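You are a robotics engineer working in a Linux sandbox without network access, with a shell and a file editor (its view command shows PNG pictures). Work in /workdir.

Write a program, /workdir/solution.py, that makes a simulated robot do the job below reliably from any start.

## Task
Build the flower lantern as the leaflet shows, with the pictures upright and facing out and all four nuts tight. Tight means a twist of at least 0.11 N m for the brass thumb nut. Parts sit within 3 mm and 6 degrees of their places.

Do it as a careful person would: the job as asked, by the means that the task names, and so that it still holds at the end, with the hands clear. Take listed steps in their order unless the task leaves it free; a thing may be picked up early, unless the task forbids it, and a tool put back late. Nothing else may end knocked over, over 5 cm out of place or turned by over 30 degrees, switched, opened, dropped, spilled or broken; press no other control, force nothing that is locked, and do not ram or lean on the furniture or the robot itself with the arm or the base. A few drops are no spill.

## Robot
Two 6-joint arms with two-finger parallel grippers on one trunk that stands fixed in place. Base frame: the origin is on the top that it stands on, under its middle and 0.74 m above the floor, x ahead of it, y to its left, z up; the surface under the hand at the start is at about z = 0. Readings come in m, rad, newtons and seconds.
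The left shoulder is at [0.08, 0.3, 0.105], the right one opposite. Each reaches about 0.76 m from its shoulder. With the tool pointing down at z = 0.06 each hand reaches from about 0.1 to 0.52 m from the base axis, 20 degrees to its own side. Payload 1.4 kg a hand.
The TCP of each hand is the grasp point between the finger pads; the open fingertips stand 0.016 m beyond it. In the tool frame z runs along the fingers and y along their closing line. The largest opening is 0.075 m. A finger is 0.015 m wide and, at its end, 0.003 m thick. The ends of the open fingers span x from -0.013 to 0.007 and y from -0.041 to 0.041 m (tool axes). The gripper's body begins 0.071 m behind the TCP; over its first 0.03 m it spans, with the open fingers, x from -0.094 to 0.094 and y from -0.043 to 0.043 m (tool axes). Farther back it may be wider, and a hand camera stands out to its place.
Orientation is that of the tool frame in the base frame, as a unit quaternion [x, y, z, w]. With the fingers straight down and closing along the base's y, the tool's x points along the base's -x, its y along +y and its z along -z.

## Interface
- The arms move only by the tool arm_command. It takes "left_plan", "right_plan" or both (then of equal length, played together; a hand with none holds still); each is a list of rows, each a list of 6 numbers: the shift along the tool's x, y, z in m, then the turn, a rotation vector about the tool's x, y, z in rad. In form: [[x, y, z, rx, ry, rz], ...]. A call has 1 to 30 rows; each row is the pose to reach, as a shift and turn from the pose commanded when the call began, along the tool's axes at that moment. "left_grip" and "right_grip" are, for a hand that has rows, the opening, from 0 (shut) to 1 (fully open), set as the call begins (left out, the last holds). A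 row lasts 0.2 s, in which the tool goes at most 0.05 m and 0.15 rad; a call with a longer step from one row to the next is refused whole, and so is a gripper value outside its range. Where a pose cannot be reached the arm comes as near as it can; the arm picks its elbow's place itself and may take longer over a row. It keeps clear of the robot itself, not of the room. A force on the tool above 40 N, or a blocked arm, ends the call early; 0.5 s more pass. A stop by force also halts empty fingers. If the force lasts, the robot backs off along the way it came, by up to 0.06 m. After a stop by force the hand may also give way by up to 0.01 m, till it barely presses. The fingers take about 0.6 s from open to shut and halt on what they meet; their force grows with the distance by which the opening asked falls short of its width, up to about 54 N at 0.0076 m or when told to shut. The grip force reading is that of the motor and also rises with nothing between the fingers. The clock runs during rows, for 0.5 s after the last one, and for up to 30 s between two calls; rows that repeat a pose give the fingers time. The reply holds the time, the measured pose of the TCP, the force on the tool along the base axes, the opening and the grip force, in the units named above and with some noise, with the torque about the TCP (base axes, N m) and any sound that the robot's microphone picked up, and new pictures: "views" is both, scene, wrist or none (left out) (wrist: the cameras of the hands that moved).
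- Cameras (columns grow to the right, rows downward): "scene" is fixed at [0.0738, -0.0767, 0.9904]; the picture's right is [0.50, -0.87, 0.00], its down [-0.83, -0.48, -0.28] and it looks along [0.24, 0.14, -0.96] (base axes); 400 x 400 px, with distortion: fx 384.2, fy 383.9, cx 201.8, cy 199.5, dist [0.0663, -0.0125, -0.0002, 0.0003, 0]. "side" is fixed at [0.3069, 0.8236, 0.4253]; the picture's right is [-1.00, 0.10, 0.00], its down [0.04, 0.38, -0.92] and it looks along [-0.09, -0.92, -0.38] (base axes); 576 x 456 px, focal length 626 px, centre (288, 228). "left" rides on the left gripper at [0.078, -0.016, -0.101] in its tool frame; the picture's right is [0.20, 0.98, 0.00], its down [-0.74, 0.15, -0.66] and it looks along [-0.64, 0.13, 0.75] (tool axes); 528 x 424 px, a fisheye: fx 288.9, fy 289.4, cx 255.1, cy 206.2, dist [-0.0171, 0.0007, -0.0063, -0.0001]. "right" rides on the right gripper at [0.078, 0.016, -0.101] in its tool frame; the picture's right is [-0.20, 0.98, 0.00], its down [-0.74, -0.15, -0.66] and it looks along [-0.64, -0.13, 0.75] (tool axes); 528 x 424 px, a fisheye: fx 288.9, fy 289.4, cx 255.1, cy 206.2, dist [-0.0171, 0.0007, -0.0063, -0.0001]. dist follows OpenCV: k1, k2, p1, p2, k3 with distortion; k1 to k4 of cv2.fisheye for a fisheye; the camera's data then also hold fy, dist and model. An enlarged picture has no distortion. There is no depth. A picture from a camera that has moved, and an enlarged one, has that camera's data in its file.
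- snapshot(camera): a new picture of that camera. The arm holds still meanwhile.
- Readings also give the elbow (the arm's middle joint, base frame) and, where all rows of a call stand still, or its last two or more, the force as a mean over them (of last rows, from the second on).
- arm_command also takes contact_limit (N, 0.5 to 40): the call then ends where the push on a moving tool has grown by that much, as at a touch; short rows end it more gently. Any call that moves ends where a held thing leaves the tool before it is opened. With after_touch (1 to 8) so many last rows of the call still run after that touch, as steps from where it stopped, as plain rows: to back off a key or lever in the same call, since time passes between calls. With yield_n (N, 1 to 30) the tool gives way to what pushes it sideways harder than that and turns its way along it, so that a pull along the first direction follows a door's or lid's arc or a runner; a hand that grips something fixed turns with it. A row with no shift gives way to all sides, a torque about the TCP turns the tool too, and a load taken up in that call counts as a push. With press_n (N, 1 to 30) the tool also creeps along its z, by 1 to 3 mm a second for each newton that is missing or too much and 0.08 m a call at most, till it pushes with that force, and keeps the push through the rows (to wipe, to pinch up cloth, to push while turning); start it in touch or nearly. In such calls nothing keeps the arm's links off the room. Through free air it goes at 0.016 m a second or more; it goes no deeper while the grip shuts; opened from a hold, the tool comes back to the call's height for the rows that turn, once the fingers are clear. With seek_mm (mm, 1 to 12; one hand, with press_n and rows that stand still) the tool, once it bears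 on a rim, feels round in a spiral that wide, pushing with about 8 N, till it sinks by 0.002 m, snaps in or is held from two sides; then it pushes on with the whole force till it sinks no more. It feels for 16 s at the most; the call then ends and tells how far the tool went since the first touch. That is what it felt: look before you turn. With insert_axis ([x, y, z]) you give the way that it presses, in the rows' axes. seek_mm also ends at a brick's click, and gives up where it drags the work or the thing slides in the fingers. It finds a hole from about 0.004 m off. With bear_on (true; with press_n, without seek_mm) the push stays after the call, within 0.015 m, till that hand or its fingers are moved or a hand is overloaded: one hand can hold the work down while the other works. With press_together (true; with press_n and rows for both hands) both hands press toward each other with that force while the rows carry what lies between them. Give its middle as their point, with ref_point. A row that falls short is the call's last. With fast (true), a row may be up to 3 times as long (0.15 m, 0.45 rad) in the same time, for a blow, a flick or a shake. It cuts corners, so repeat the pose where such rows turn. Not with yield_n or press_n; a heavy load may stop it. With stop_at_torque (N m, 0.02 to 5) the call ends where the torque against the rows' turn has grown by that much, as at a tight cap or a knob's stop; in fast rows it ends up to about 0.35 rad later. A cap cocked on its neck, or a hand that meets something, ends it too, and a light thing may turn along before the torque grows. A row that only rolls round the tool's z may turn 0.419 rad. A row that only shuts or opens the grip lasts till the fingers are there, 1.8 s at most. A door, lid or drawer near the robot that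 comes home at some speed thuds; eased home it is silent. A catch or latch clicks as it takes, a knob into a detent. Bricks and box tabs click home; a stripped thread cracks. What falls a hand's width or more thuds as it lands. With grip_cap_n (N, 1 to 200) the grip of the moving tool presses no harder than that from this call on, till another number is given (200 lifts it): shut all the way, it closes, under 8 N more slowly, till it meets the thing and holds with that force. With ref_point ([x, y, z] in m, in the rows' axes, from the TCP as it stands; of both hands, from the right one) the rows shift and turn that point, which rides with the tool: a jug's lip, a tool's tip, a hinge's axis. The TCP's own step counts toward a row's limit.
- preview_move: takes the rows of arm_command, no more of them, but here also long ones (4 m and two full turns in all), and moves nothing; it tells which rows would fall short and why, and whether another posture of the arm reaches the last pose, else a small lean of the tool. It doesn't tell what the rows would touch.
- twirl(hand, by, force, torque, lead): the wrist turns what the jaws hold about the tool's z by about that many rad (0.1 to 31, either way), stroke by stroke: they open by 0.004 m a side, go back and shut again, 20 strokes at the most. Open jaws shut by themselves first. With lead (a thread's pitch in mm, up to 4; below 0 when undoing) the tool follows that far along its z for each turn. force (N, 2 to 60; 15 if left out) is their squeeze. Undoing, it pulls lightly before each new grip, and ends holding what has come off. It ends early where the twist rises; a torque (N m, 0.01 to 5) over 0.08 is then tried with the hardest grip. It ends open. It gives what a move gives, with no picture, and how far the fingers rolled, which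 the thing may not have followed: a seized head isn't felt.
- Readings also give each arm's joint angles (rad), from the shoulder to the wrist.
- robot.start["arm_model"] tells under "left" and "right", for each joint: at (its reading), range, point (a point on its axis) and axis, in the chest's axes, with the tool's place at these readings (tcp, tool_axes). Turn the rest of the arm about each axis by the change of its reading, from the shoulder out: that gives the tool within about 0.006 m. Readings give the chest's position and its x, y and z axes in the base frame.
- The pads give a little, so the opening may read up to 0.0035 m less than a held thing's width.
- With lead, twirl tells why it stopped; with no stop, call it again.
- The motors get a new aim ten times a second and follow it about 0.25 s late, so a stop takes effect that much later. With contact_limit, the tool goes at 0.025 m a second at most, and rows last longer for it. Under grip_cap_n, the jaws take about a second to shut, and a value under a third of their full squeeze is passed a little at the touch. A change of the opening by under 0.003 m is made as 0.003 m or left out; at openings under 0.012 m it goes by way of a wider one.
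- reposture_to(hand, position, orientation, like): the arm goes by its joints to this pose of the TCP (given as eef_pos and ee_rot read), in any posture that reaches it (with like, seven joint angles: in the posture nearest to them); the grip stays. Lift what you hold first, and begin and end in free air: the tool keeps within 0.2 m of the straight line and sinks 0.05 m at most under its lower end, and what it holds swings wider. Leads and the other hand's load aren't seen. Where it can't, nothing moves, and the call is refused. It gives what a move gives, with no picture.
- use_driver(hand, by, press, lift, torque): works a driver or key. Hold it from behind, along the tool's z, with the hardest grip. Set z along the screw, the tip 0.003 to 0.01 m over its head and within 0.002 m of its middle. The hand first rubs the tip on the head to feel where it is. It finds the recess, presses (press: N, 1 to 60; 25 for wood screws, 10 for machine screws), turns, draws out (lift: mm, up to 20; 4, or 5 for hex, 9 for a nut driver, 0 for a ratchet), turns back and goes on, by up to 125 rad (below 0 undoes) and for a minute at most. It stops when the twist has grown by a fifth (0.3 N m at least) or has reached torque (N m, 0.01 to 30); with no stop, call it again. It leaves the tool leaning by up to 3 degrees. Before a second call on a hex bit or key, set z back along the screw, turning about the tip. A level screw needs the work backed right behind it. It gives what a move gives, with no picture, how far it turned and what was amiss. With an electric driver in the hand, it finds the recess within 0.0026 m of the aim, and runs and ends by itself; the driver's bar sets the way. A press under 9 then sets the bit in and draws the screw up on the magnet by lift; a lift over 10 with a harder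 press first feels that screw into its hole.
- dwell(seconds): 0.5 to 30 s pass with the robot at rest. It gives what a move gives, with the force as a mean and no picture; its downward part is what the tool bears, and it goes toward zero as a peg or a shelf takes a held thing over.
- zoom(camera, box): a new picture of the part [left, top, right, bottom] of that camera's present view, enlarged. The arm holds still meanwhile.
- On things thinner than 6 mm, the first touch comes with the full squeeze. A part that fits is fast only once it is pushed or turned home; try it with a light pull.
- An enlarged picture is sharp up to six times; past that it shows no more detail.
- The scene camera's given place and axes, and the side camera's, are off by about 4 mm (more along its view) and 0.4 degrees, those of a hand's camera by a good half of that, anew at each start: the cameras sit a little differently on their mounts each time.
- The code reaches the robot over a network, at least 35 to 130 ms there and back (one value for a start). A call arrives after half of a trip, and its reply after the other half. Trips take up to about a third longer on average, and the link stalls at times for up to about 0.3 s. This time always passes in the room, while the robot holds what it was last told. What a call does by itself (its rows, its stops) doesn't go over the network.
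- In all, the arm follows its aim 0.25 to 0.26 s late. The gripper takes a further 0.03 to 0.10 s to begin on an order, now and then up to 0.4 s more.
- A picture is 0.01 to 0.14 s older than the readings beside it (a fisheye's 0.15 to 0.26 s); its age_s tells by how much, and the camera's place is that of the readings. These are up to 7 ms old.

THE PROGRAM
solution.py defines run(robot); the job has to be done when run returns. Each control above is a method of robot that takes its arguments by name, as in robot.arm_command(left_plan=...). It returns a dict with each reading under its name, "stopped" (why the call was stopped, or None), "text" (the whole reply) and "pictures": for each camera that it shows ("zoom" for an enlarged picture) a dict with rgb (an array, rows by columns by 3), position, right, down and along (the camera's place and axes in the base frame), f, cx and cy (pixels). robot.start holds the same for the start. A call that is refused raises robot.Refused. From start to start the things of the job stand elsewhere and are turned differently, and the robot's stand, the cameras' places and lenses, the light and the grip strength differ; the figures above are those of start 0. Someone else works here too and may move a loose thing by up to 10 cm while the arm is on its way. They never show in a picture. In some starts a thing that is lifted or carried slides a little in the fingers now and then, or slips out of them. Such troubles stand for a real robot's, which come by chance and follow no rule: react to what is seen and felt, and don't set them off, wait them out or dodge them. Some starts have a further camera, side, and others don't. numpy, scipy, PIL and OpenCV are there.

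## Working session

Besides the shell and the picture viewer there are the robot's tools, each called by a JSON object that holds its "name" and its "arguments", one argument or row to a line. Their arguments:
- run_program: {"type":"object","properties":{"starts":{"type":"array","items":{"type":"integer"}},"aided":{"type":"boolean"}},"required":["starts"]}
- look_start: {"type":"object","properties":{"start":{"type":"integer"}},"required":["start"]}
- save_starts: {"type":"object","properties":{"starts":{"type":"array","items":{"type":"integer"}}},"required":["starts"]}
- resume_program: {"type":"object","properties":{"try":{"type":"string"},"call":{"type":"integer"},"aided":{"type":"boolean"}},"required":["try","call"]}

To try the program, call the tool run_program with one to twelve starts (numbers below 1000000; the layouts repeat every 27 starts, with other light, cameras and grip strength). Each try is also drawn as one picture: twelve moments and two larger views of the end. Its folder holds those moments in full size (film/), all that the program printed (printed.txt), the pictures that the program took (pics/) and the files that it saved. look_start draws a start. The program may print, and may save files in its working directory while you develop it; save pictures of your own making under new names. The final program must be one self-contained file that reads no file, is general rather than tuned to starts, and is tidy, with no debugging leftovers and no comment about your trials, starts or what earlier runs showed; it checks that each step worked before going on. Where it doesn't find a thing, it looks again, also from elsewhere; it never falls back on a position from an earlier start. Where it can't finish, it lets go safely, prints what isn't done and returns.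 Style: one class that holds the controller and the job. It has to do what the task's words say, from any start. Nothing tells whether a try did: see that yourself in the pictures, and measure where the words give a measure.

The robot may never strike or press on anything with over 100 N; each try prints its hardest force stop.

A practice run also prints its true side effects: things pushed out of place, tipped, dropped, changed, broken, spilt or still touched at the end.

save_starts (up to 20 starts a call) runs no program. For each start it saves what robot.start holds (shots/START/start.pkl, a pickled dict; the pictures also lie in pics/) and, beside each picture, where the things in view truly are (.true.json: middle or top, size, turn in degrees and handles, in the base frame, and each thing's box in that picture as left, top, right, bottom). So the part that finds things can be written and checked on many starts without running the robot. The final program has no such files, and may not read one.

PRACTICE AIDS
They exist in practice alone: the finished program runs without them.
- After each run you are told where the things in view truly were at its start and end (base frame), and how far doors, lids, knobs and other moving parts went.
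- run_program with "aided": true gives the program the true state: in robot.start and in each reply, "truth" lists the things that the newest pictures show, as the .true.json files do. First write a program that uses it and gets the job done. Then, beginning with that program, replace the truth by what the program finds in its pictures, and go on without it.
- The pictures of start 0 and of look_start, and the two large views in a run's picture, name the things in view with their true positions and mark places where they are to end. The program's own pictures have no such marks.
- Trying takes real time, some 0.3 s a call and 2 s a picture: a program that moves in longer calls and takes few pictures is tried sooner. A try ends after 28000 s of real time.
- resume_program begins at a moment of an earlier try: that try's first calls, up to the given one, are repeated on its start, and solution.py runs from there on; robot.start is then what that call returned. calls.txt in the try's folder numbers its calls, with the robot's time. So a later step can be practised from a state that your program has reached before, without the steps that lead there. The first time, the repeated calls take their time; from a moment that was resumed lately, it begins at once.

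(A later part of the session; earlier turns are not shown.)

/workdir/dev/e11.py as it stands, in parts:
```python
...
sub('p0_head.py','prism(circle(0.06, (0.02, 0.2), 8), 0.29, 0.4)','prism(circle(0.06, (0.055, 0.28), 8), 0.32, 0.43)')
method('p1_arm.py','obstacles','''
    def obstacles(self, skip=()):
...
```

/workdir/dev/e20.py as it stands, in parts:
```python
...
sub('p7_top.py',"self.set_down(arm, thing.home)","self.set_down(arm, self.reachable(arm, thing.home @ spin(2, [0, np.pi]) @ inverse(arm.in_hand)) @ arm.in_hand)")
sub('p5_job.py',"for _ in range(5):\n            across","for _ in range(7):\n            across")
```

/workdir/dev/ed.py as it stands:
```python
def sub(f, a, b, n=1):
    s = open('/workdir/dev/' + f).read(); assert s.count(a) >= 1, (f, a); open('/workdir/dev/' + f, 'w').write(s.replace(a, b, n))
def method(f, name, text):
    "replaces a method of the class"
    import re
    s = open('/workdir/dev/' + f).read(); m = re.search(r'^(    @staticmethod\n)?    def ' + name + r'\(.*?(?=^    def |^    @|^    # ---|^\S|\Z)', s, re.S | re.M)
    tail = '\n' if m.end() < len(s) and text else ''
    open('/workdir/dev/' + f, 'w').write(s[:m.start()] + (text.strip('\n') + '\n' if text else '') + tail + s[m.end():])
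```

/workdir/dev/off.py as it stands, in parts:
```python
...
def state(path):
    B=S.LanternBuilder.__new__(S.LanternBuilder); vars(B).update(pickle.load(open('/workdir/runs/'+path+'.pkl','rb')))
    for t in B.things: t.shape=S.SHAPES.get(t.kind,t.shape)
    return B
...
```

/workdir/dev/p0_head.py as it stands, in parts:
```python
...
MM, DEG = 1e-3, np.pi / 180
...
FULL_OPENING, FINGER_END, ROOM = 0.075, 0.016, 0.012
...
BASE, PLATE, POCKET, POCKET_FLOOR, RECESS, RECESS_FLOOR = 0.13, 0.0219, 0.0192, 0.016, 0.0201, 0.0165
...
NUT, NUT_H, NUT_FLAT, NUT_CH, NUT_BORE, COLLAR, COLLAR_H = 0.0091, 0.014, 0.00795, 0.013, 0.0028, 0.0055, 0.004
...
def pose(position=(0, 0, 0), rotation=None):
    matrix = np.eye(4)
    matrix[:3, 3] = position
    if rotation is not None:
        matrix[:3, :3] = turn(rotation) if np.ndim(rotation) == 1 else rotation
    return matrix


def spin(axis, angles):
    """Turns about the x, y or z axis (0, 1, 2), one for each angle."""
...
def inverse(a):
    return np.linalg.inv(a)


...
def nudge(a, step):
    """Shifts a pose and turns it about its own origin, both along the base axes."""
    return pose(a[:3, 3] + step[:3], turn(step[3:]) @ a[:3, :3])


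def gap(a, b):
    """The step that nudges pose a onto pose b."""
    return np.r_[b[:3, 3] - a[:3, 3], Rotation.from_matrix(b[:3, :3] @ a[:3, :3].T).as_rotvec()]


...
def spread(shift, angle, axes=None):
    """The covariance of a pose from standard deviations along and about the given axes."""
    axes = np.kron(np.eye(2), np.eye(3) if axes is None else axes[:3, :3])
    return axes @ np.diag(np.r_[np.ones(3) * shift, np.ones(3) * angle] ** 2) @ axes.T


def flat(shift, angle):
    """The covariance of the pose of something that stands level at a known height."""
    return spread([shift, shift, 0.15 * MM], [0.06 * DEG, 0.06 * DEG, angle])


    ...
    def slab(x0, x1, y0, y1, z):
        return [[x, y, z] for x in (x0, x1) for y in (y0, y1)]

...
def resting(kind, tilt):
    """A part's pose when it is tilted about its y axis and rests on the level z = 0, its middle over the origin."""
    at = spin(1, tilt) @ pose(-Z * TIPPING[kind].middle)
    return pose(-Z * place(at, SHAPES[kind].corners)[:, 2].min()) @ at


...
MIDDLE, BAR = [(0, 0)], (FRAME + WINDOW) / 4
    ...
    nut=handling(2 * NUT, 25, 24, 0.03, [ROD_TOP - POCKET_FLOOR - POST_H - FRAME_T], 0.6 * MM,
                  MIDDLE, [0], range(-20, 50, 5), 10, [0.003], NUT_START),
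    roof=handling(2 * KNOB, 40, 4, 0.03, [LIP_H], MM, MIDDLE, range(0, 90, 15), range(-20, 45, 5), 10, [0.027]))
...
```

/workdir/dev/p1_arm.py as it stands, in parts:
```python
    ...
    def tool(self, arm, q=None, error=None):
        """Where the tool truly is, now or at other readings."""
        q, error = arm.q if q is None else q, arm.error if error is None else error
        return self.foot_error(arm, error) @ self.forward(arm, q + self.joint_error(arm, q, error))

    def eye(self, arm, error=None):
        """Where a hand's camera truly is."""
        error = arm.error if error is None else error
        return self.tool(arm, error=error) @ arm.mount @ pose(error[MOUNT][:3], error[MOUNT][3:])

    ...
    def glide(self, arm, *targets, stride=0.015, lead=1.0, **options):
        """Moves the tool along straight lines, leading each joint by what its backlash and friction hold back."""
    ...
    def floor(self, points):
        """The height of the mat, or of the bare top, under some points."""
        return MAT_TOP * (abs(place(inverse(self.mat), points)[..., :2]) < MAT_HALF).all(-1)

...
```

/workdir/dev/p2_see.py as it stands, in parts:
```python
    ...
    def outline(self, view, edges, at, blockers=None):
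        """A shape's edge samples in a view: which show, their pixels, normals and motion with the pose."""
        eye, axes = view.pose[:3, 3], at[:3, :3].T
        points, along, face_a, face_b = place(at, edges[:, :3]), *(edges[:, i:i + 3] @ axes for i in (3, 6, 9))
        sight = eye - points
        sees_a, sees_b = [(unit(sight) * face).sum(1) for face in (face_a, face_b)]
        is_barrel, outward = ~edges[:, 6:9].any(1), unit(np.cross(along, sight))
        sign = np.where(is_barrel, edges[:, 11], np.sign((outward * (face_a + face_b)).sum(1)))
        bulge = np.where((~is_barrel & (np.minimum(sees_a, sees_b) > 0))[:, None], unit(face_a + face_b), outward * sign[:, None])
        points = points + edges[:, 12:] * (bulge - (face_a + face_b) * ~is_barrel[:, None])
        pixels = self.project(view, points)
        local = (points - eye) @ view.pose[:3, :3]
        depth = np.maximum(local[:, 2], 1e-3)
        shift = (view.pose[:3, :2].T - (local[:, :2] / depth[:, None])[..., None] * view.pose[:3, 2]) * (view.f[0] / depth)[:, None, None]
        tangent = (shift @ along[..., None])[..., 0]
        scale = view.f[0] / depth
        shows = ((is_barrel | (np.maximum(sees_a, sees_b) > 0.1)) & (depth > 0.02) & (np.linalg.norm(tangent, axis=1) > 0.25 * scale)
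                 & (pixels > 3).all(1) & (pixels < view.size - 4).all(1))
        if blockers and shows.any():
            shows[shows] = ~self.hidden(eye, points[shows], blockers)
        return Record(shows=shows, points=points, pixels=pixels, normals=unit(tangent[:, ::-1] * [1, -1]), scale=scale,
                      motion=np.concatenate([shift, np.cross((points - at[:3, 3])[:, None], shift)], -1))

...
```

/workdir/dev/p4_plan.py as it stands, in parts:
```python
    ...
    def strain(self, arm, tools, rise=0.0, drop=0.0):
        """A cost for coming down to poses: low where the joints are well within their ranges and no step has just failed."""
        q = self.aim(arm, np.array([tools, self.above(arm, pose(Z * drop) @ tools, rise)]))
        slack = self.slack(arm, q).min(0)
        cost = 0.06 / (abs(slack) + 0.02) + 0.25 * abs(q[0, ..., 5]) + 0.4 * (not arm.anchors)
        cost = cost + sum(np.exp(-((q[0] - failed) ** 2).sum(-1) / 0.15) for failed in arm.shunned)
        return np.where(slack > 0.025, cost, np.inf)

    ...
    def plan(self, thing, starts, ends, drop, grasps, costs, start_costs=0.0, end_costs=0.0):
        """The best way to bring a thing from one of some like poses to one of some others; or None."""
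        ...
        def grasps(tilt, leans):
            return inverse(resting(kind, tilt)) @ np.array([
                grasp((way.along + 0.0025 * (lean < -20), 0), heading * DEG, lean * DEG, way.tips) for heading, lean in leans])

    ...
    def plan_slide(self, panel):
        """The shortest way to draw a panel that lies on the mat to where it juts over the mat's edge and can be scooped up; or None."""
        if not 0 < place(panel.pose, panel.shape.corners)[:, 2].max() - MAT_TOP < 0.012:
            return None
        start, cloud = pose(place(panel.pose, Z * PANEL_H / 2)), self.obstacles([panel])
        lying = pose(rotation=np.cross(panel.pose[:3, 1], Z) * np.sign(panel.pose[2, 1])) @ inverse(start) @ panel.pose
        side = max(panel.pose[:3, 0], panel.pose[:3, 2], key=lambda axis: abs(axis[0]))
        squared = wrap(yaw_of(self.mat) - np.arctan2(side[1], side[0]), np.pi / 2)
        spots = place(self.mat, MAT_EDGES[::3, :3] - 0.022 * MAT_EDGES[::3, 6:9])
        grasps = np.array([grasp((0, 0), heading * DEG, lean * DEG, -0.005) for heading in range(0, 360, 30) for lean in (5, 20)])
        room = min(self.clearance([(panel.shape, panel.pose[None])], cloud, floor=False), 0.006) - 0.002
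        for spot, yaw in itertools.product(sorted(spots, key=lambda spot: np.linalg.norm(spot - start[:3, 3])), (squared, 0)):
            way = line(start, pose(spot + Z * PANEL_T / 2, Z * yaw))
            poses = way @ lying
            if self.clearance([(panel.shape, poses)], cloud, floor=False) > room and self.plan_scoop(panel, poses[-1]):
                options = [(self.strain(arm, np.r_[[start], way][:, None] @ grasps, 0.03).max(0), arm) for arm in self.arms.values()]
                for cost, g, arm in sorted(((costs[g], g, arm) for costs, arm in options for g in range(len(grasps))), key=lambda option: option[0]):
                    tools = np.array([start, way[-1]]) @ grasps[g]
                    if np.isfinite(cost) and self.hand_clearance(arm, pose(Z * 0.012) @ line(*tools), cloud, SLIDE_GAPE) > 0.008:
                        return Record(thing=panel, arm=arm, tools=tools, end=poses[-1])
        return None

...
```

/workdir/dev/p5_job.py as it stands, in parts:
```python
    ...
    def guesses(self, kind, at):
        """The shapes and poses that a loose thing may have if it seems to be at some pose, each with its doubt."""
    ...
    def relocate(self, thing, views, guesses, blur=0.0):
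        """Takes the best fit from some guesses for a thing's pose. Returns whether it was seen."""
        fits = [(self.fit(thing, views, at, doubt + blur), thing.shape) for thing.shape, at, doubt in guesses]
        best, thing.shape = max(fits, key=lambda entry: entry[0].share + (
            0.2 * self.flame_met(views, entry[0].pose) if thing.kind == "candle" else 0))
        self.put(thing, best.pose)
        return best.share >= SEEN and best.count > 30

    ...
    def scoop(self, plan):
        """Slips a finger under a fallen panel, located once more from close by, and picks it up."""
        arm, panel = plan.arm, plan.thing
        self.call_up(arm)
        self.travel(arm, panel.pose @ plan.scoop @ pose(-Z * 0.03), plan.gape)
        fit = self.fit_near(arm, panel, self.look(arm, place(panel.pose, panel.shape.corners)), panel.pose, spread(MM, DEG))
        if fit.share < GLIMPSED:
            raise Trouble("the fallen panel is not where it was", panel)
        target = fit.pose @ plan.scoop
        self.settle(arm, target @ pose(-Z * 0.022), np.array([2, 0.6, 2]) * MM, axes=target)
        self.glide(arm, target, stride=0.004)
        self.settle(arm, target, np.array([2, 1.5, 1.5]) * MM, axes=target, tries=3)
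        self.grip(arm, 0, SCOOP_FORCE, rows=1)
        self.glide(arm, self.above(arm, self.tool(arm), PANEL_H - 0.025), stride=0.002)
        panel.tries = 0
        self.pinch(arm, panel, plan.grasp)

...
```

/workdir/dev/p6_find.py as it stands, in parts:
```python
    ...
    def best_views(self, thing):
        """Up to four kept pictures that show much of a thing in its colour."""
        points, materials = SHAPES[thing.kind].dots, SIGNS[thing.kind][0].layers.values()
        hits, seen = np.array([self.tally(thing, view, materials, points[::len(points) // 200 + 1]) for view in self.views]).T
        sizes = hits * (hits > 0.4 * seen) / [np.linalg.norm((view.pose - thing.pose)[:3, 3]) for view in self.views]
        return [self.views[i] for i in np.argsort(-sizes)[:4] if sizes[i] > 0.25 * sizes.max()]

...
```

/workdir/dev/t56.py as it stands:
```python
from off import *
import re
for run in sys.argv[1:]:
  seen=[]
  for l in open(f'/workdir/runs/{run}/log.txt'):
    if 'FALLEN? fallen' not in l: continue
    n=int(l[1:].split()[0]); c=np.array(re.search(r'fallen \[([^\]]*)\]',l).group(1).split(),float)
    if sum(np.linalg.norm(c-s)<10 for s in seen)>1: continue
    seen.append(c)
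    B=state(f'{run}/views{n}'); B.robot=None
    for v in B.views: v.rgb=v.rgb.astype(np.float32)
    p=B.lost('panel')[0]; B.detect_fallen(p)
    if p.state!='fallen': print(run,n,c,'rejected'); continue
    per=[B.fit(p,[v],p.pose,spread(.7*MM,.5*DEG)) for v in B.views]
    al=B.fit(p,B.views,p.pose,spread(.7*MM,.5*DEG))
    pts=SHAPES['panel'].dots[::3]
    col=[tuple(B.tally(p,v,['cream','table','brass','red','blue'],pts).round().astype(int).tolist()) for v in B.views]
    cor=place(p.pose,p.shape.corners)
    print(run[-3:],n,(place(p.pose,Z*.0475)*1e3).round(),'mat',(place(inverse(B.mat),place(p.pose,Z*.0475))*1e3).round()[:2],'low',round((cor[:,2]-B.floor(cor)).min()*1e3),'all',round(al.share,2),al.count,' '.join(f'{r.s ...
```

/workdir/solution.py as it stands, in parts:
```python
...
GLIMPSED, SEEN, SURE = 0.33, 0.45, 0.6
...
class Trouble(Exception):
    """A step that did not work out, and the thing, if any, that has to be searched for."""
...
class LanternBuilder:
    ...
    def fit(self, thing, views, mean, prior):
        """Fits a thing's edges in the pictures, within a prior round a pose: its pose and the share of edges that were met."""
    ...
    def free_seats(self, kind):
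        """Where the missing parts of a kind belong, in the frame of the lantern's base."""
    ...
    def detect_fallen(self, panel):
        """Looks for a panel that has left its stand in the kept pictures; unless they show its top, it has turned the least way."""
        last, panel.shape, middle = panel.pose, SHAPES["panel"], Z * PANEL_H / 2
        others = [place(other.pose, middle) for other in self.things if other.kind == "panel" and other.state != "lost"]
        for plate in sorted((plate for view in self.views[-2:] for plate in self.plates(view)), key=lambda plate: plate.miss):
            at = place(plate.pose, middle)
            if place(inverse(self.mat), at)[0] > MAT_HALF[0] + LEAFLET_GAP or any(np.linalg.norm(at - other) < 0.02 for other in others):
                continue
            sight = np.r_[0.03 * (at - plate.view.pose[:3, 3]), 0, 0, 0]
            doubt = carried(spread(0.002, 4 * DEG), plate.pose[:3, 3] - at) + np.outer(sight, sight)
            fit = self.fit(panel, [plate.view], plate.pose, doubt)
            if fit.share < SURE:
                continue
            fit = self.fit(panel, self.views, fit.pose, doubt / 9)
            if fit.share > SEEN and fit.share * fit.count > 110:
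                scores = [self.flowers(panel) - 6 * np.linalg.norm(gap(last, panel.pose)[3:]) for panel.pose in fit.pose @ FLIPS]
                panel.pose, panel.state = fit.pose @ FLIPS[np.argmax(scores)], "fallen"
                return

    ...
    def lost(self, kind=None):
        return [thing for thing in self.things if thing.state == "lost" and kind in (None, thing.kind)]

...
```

```bash
cd /workdir/dev; python3 - <<'E'
from ed import *
sub('p5_job.py', """        if fit.share < GLIMPSED:
            raise Trouble("the fallen panel""", """        if fit.share < SURE:
            raise Trouble("the fallen panel""")
from off import *
for f in ('422','529'):
    B=state('045_start191/views'+f); p=B.lost('panel')[0]; print(any(np.allclose(s[:3,3],p.seat[:3,3]) for s in B.free_seats('panel')))
E
python3 t56.py 045_start190 045_start191 045_start192 043_start187 | cut -c1-100; (SEED=1 timeout 400 python3 mock.py 0 2 8 10 > a.txt 2>&1 &); SEED=2 timeout 400 python3 mock.py 1 22 25 20 > b.txt 2>&1; sleep 5; cut -c1-200 a.txt b.txt
cat p[0-9]_*.py > ../solution.py; python3 -m pyflakes ../solution.py 2>&1 | head; python3 - <<'E'
import re,ast
s=open('/workdir/solution.py').read()
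t=ast.parse(s)
names=set()
for n in ast.walk(t):
    if isinstance(n,ast.FunctionDef): names.add(n.name)
for n in t.body:
    if isinstance(n,ast.Assign):
        for x in ast.walk(n):
            if isinstance(x,ast.Name) and isinstance(x.ctx,ast.Store): names.add(x.id)
    if isinstance(n,(ast.Import,ast.ImportFrom)): names|={a.asname or a.name for a in n.names}
print('used once:',[n for n in names if len(re.findall(r'\b'+n+r'\b',s))<2])
for a in set(re.findall(r'\.(\w+)',s)):
    pass
print(max(len(l) for l in s.split('\n')), len(s.split('\n')), [i for i,l in enumerate(s.split('\n')) if len(l)>140])
print([l.strip() for l in s.split('\n') if 'print(' in l or 'open(' in l])
E
```

```text
False
False
045_start190 374 [ 372. -681.   54.] rejected
190 390 [190.  -1.   7.] mat [-174.  243.] low 0 all 0.65 204 0.81/57 0.71/147 T[-1.3  6.8 -0.2] til
190 560 [190.  -2.   7.] mat [-174.  242.] low 0 all 0.72 378 0.72/189 0.77/189 T[-1.4  6.   0.2] ti
045_start191 529 [512. 257.  52.] rejected
045_start191 558 [ 399. -416.   38.] rejected
045_start191 575 [517. 240.  61.] rejected
045_start191 622 [281. 287.  13.] rejected
045_start191 661 [ 405. -426.   35.] rejected
191 685 [143. 240.  -2.] mat [-225.  184.] low -4 all 0.73 263 0.91/66 0.74/189 T[ 4.9  9.8 -3.9] ti
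191 693 [141. 238.   1.] mat [-227.  182.] low -2 all 0.73 336 0.73/147 0.78/189 T[ 3.3  8.2 -1.3] t
192 289 [390. 231.  23.] mat [ 74. 147.] low 11 all 0.66 269 0.62/98 0.72/170 T[  3.6 -15.3  -2.3] t
045_start192 467 [466. 274.  59.] rejected
045_start192 685 [416. 313.  23.] rejected
045_start192 738 [455. 295.  60.] rejected
045_start192 756 [ 467. -175.   47.] rejected
187 211 [189. 313.  19.] mat [-123.  217.] low 0 all 0.72 261 0.84/92 0.65/170 T[-2.5 -3.9 -0.2] til
 0 841s 403c 126l cpu23 can: r1.5 pos: r1.7 l2.1 l1.2 l1.5 pan: l1.6 l1.9 l2.0 l2.4 fra: l1.0 nut: Sl0.2 l2.2 l2.4 l2.5 l2.9 roo: l0.7 r 38 32 26 33
 2 901s 443c 132l cpu25 can: r1.7 pos: r1.3 l1.7 l1.1 l1.4 pan: l1.6 l1.4 Sl2.8/12 l1.1 l1.4 fra: r1.4 nut: l2.0 Tl1.9 l2.2 Tr1.5 l2.5 l2.9 roo: l1.0 r 30 39 28 37
 8 835s 430c 120l cpu22 can: r1.7 pos: r0.9 r0.9 r0.9 r1.0 pan: r0.9 Sr8.2/14 r1.1 r1.7 Sr1.5/14 r1.0 fra: r0.5 nut: r2.4 r2.5 r2.4 r2.4 roo: r0.6 r 36 34 27 25
10 859s 438c 126l cpu23 can: r1.8 pos: r1.1 r1.0 r1.1 r1.1 pan: r1.0 Sr9.2/15 r1.4 r2.1 Sr1.7/15 r1.2 fra: r0.8 nut: Tr3.1 Tr1.9 r2.6 r2.5 r2.6 r2.5 roo: r0.8 r 26 32 23 34
 1 946s 544c 139l cpu26 can: r1.5 pos: r1.2 r1.3 r1.3 r1.4 pan: r1.2 Sr12.1/16 r1.3 Sr7.1/15 r1.4 Sr1.9/14 r1.5 fra: r1.1 nut: Sr0.3 r3.3 r3.0 Sr0.3 r3.3 Sr0.3 r2.9 roo: r1.0 r 37 35 29 26
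22 873s 441c 126l cpu24 can: r1.5 pos: r0.9 r0.9 r1.0 r1.2 pan: r0.8 Sr8.6/16 r1.3 r1.7 Sr2.1/17 r1.6 fra: r0.8 nut: r2.4 Tr2.3 Sr0.1 r2.4 r2.5 r2.4 roo: r0.9 r 37 36 27 29
25 891s 464c 131l cpu20 can: r1.5 pos: r1.7 l2.5 l1.7 l1.9 pan: l2.3 l2.1 Sr3.8/16 l1.5 l1.8 fra: l1.1 nut: l2.3 l2.5 r3.0 l2.7 roo: l0.9 r 35 35 26 26
20 934s 493c 135l cpu22 can: l1.6 pos: l1.5 l1.3 l1.5 l1.5 pan: l1.5 l2.1 l2.3 Sl1.7/15 l1.4 fra: l2.4 nut: Sl0.2 l2.1 Tl2.1 l2.6 l2.6 Tr2.3 l2.7 roo: l0.8 r 37 36 27 29
python3.13: No module named pyflakes
used once: []
152 2229 [303, 340, 363, 365, 448, 1249, 1250, 1300, 1316, 1323, 1990]
['print("Trying again:", failure)', 'print("Giving up:", failure)', 'print("Not done: " + ", ".join(self.undone()) if self.undone() else "The lantern is built.")']
```

```bash
cd /workdir/dev; free -m; for f in p[1-7]_*.py; do head -c 20 $f | od -c | head -1; done; sed -n 448,458p ../solution.py; mkdir -p bak7; cp p[0-9]_*.py bak7/; cp ../solution.py bak7/solution_tidy.py; (nohup sh -c 'for i in $(seq 200); do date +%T; free -m | sed -n 2p; ps -eo rss,cmd | grep robot_link | grep -v grep | awk "{printf \"%d \", \$1/1024}"; echo; sleep 30; done' > /tmp/mem.txt 2>&1 &)
```

```text
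               total        used        free      shared  buff/cache   available
Mem:            3984         367        3235          13         666        3617
Swap:              0           0           0
0000000                   #       -   -   -   -   -   -   -   -   -   -
0000000                   #       -   -   -   -   -   -   -   -   -   -
0000000                   #       -   -   -   -   -   -   -   -   -   -
0000000  \n                   #       -   -   -   -   -   -   -   -   -
0000000  \n                   #       -   -   -   -   -   -   -   -   -
0000000  \n                   #       -   -   -   -   -   -   -   -   -
0000000  \n                   #       -   -   -   -   -   -   -   -   -
                                     error=np.zeros(len(ERROR_SIZES)), cov=np.diag(ERROR_SIZES ** 2),
                                     goal=PARKED, shunned=[], anchors=0, looks=0, green=None, held=None, in_hand=None, in_eye=None, width=FULL_OPENING)
        self.take_readings(robot.start)
        for arm in self.arms.values():
            arm.command, arm.mount = arm.read, inverse(arm.read) @ arm.lens.read

    # ------------------------------------------------------------------ kinematics and the arms' errors

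    @staticmethod
    def forward(arm, q):
        """The tool's poses for joint angles."""
```

```bash
cd /workdir/dev; awk 'length>135{print FILENAME": "FNR": "$0}' p[0-9]_*.py; grep -B2 -n "^    # -----" ../solution.py | grep -v "# ---" | cut -c1-60
```

```text
p0_head.py: 304:             slab(-14, -13, -6, 6, -117) + slab(-14, -13, -6, 6, -127) + slab(75, 76, eye - 5, eye + 5, -108) + slab(75, 76, eye - 5, eye + 5, -118)]
p0_head.py: 341:     return pivot @ nudge(np.eye(4), gap(np.eye(4), inverse(pivot) @ in_hand @ planned @ pivot) * [1, 0, 1, 0, 1, 0]) @ inverse(planned @ pivot)
p0_head.py: 344: def handling(width, force, symmetry, rise, gates, play, spots, headings, leans, best_lean, tips, rest=0.0, room=ROOM, aside=0.0, spare=0.0):
p0_head.py: 364:     post=handling(POST, 30, 4, 0.052, [ROD_TOP - POCKET_FLOOR, PLATE - POCKET_FLOOR], MM, MIDDLE, [0], range(5, 60, 5), 15, [0.06, 0.072], spare=0.014),
p0_head.py: 366:                    MIDDLE + [(0.012, 0), (-0.012, 0)], [0, 180], range(-45, 60, 5), 15, [0.072, 0.06], room=0.027, aside=0.0125, spare=0.014),
p0_head.py: 439:         self.things = [Record(kind=kind, shape=SHAPES[kind], pose=np.eye(4), state="lost", home=None, seat=None, tight=False, firm_steps=0)
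p0_head.py: 449:                                      goal=PARKED, shunned=[], anchors=0, looks=0, green=None, held=None, in_hand=None, in_eye=None, width=FULL_OPENING)
p2_see.py: 150:         shift = (view.pose[:3, :2].T - (local[:, :2] / depth[:, None])[..., None] * view.pose[:3, 2]) * (view.f[0] / depth)[:, None, None]
p4_plan.py: 142:         return (self.plan(thing, starts, tipped, 0.03, grasps(tilt, tipping), np.zeros(2), end_costs=np.minimum(next_time, 5) * (tilt == np.pi))
p4_plan.py: 143:                 or self.plan(thing, starts, spots @ resting(kind, tilt), 0.03, grasps(tilt, plain), np.zeros(len(plain)), end_costs=next_time))
p4_plan.py: 178:         """The shortest way to draw a panel that lies on the mat to where it juts over the mat's edge and can be scooped up; or None."""
p4_plan.py: 193:                 for cost, g, arm in sorted(((costs[g], g, arm) for costs, arm in options for g in range(len(grasps))), key=lambda option: option[0]):
p4_plan.py: 209:             grasps = frame @ np.array([grasp((side * (footing.width / 2 - 0.02), 0), 0, -side * 45 * DEG, footing.height - 0.024) for side in sides])
p4_plan.py: 216:         costs = self.strain(arm, before, drop=0.03) + self.strain(arm, after, drop=0.03) + later[:, None] + (self.floor(ends[:, :3, 3]) == 0)
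p5_job.py: 153:             poses = [(at, flat(0.004, 4 * DEG))] + [(at @ spin(2, yaw * DEG), spread([0.004, 0.004, 0.002], np.array([6, 6, 10]) * DEG))
p5_job.py: 438:             self.glide(arm, *rows[:np.argmin([np.linalg.norm(gap(self.tool(arm), row)) for row in rows]) + 1][::-1], width=2 * NUT + ROOM)
p6_find.py: 127:         return front > 10 or front < -10 and self.relocate(panel, self.best_views(panel), self.guesses("panel", panel.pose @ spin(2, np.pi)))
452-            arm.command, arm.mount = arm.read, inverse(a
453-
--
547-        arm.q = q
548-
--
638-        self.send(arm, np.array([arm.command] * rows), w
639-
--
726-            self.follow(arm, [way[misses.argmin()]])
727-            raise Trouble(f"the {arm.name} hand was stop
--
770-        return (g > 1.2 * r) & (g > 1.02 * b) & (b > 0.8
771-
--
847-        return best
848-
--
973-        return Record(pose=at, count=len(met), share=met
974-
--
1108-        self.follow(arm, self.aim(arm, way) + arm.bias,
1109-
--
1412-        return best
1413-
--
1486-            arm.in_eye = inverse(self.eye(arm)) @ best.
1487-
--
1629-        self.view_lantern(arm, shift=0.003)
1630-
--
1685-        raise Trouble("the panel cannot be turned uprig
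1686-
--
1794-        raise Trouble(f"the {part.kind} is not seen in 
1795-
--
1864-        raise Trouble("a nut does not become tight")
1865-
--
2098-            self.views, self.ceiling = [], self.clutter
2099-
```

```bash
cd /workdir/dev; python3 - <<'E'
from ed import *
sub('p0_head.py', "slab(-14, -13, -6, 6, -127) + slab(75,", "slab(-14, -13, -6, 6, -127)\n            + slab(75,")
sub('p0_head.py', """    return pivot @ nudge(np.eye(4), gap(np.eye(4), inverse(pivot) @ in_hand @ planned @ pivot) * [1, 0, 1, 0, 1, 0]) @ inverse(planned @ pivot)
""", """    between_pads = gap(np.eye(4), inverse(pivot) @ in_hand @ planned @ pivot) * [1, 0, 1, 0, 1, 0]
    return pivot @ nudge(np.eye(4), between_pads) @ inverse(planned @ pivot)
""")
sub('p0_head.py', "best_lean, tips, rest=0.0, room", "best_lean, tips,\n             rest=0.0, room")
sub('p0_head.py', "PLATE - POCKET_FLOOR], MM, MIDDLE, [0], range(5", "PLATE - POCKET_FLOOR], MM,\n                  MIDDLE, [0], range(5")
sub('p0_head.py', "[0.072, 0.06], room=0.027", "[0.072, 0.06],\n                   room=0.027")
sub('p0_head.py', "                  MIDDLE, [0], range(-20, 50, 5), 10, [0.003]", "                 MIDDLE, [0], range(-20, 50, 5), 10, [0.003]")
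sub('p0_head.py', """state="lost", home=None, seat=None, tight=False, firm_steps=0)
""", """state="lost",
                              home=None, seat=None, tight=False, firm_steps=0)
""")
sub('p0_head.py', "green=None, held=None", "green=None,\n                                     held=None")
sub('p2_see.py', """        shift = (view.pose[:3, :2].T - (local[:, :2] / depth[:, None])[..., None] * view.pose[:3, 2]) * (view.f[0] / depth)[:, None, None]
        tangent = (shift @ along[..., None])[..., 0]
        scale = view.f[0] / depth
""", """        scale = view.f[0] / depth
        shift = (view.pose[:3, :2].T - (local[:, :2] / depth[:, None])[..., None] * view.pose[:3, 2]) * scale[:, None, None]
        tangent = (shift @ along[..., None])[..., 0]
""")
sub('p4_plan.py', """        return (self.plan(thing, starts, tipped, 0.03, grasps(tilt, tipping), np.zeros(2), end_costs=np.minimum(next_time, 5) * (tilt == np.pi))
                or self.plan(thing, starts, spots @ resting(kind, tilt), 0.03, grasps(tilt, plain), np.zeros(len(plain)), end_costs=next_time))
""", """        return (self.plan(thing, starts, tipped, 0.03, grasps(tilt, tipping), np.zeros(2),
                          end_costs=np.minimum(next_time, 5) * (tilt == np.pi))
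                or self.plan(thing, starts, spots @ resting(kind, tilt), 0.03, grasps(tilt, plain), np.zeros(len(plain)),
                             end_costs=next_time))
""")
sub('p4_plan.py', "to where it juts over the mat's edge and can be scooped up; or None.", "to the mat's edge, where it can be scooped up; or None.")
sub('p4_plan.py', """                options = [(self.strain(arm, np.r_[[start], way][:, None] @ grasps, 0.03).max(0), arm) for arm in self.arms.values()]
                for cost, g, arm in sorted(((costs[g], g, arm) for costs, arm in options for g in range(len(grasps))), key=lambda option: option[0]):
                    tools = np.array([start, way[-1]]) @ grasps[g]
""", """                options = [(cost, name, g) for name, arm in self.arms.items()
                           for g, cost in enumerate(self.strain(arm, np.r_[[start], way][:, None] @ grasps, 0.03).max(0))]
                for cost, name, g in sorted(options):
                    arm, tools = self.arms[name], np.array([start, way[-1]]) @ grasps[g]
""")
sub('p4_plan.py', "footing.height - 0.024) for side in sides])", "footing.height - 0.024)\n                                       for side in sides])")
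sub('p4_plan.py', """ + later[:, None] + (self.floor(ends[:, :3, 3]) == 0)
""", """ + later[:, None]
        costs += self.floor(ends[:, :3, 3]) == 0
""")
sub('p5_job.py', """            poses = [(at, flat(0.004, 4 * DEG))] + [(at @ spin(2, yaw * DEG), spread([0.004, 0.004, 0.002], np.array([6, 6, 10]) * DEG))
                                                    for yaw in (0, 30, -30)]
""", """            askew = spread([0.004, 0.004, 0.002], np.array([6, 6, 10]) * DEG)
            poses = [(at, flat(0.004, 4 * DEG))] + [(at @ spin(2, yaw * DEG), askew) for yaw in (0, 30, -30)]
""")
sub('p5_job.py', """            self.glide(arm, *rows[:np.argmin([np.linalg.norm(gap(self.tool(arm), row)) for row in rows]) + 1][::-1], width=2 * NUT + ROOM)
""", """            nearest = np.argmin([np.linalg.norm(gap(self.tool(arm), row)) for row in rows])
            self.glide(arm, *rows[nearest::-1], width=2 * NUT + ROOM)
""")
sub('p6_find.py', """        return front > 10 or front < -10 and self.relocate(panel, self.best_views(panel), self.guesses("panel", panel.pose @ spin(2, np.pi)))
""", """        if front < -10:
            return self.relocate(panel, self.best_views(panel), self.guesses("panel", panel.pose @ spin(2, np.pi)))
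        return front > 10
""")
open('p1_arm.py','a').write('\n')
E
cat > fin.sh <<'E'
#!/bin/bash
cd /workdir/dev; cat p[0-9]_*.py > ../solution.py; python3 -m py_compile ../solution.py; wc -l ../solution.py; md5sum ../solution.py
E
chmod +x fin.sh; ./fin.sh; (SEED=1 timeout 400 python3 mock.py 2 > a.txt 2>&1 &) ; FLAT=1 python3 t52.py 4 25 | cut -c1-200; python3 t56.py 043_start187 | cut -c1-100; sleep 15; cut -c1-200 a.txt; cp p[0-9]_*.py bak7/; cp ../solution.py bak7/solution_tidy.py
```

```text
2244 ../solution.py
7469b55627397a9df4e48d491e8bed89  ../solution.py
25/0 at [361. 190.  17.] tilt 9 n 81 l c3.4 room 4.4 slant 24 g [-30.  12.] 0s R3.0[ 65. 130.] R1.2[ 245. -110.] seat 0.5 placed 12s
25/1 at [391. -83.  27.] tilt 0 n 90 l c6.2 room 2.2 slant 60 g [-34.  66.] 0s R1.9[125.  50.] R6.0[ 245. -110.] no seat lost 4s
25/2 at [239. -85.  14.] tilt 4 n 86 SLIDE l [-42. -81.] 5s l c6.2 room 2.6 slant 60 g [-34.  12.] 6s R2.7[ 65. 130.] R1.1[ 245. -110.] seat 0.4 placed 13s
25/3 at [253. 307.  24.] tilt 0 n 90 NO SCOOP 0
187 211 [189. 313.  19.] mat [-123.  217.] low 0 all 0.72 261 0.84/92 0.65/170 T[-2.5 -3.9 -0.2] til
 2 901s 443c 132l cpu27 can: r1.7 pos: r1.3 l1.7 l1.1 l1.4 pan: l1.6 l1.4 Sl2.8/12 l1.1 l1.4 fra: r1.4 nut: l2.0 Tl1.9 l2.2 Tr1.5 l2.5 l2.9 roo: l1.0 r 30 39 28 37
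```

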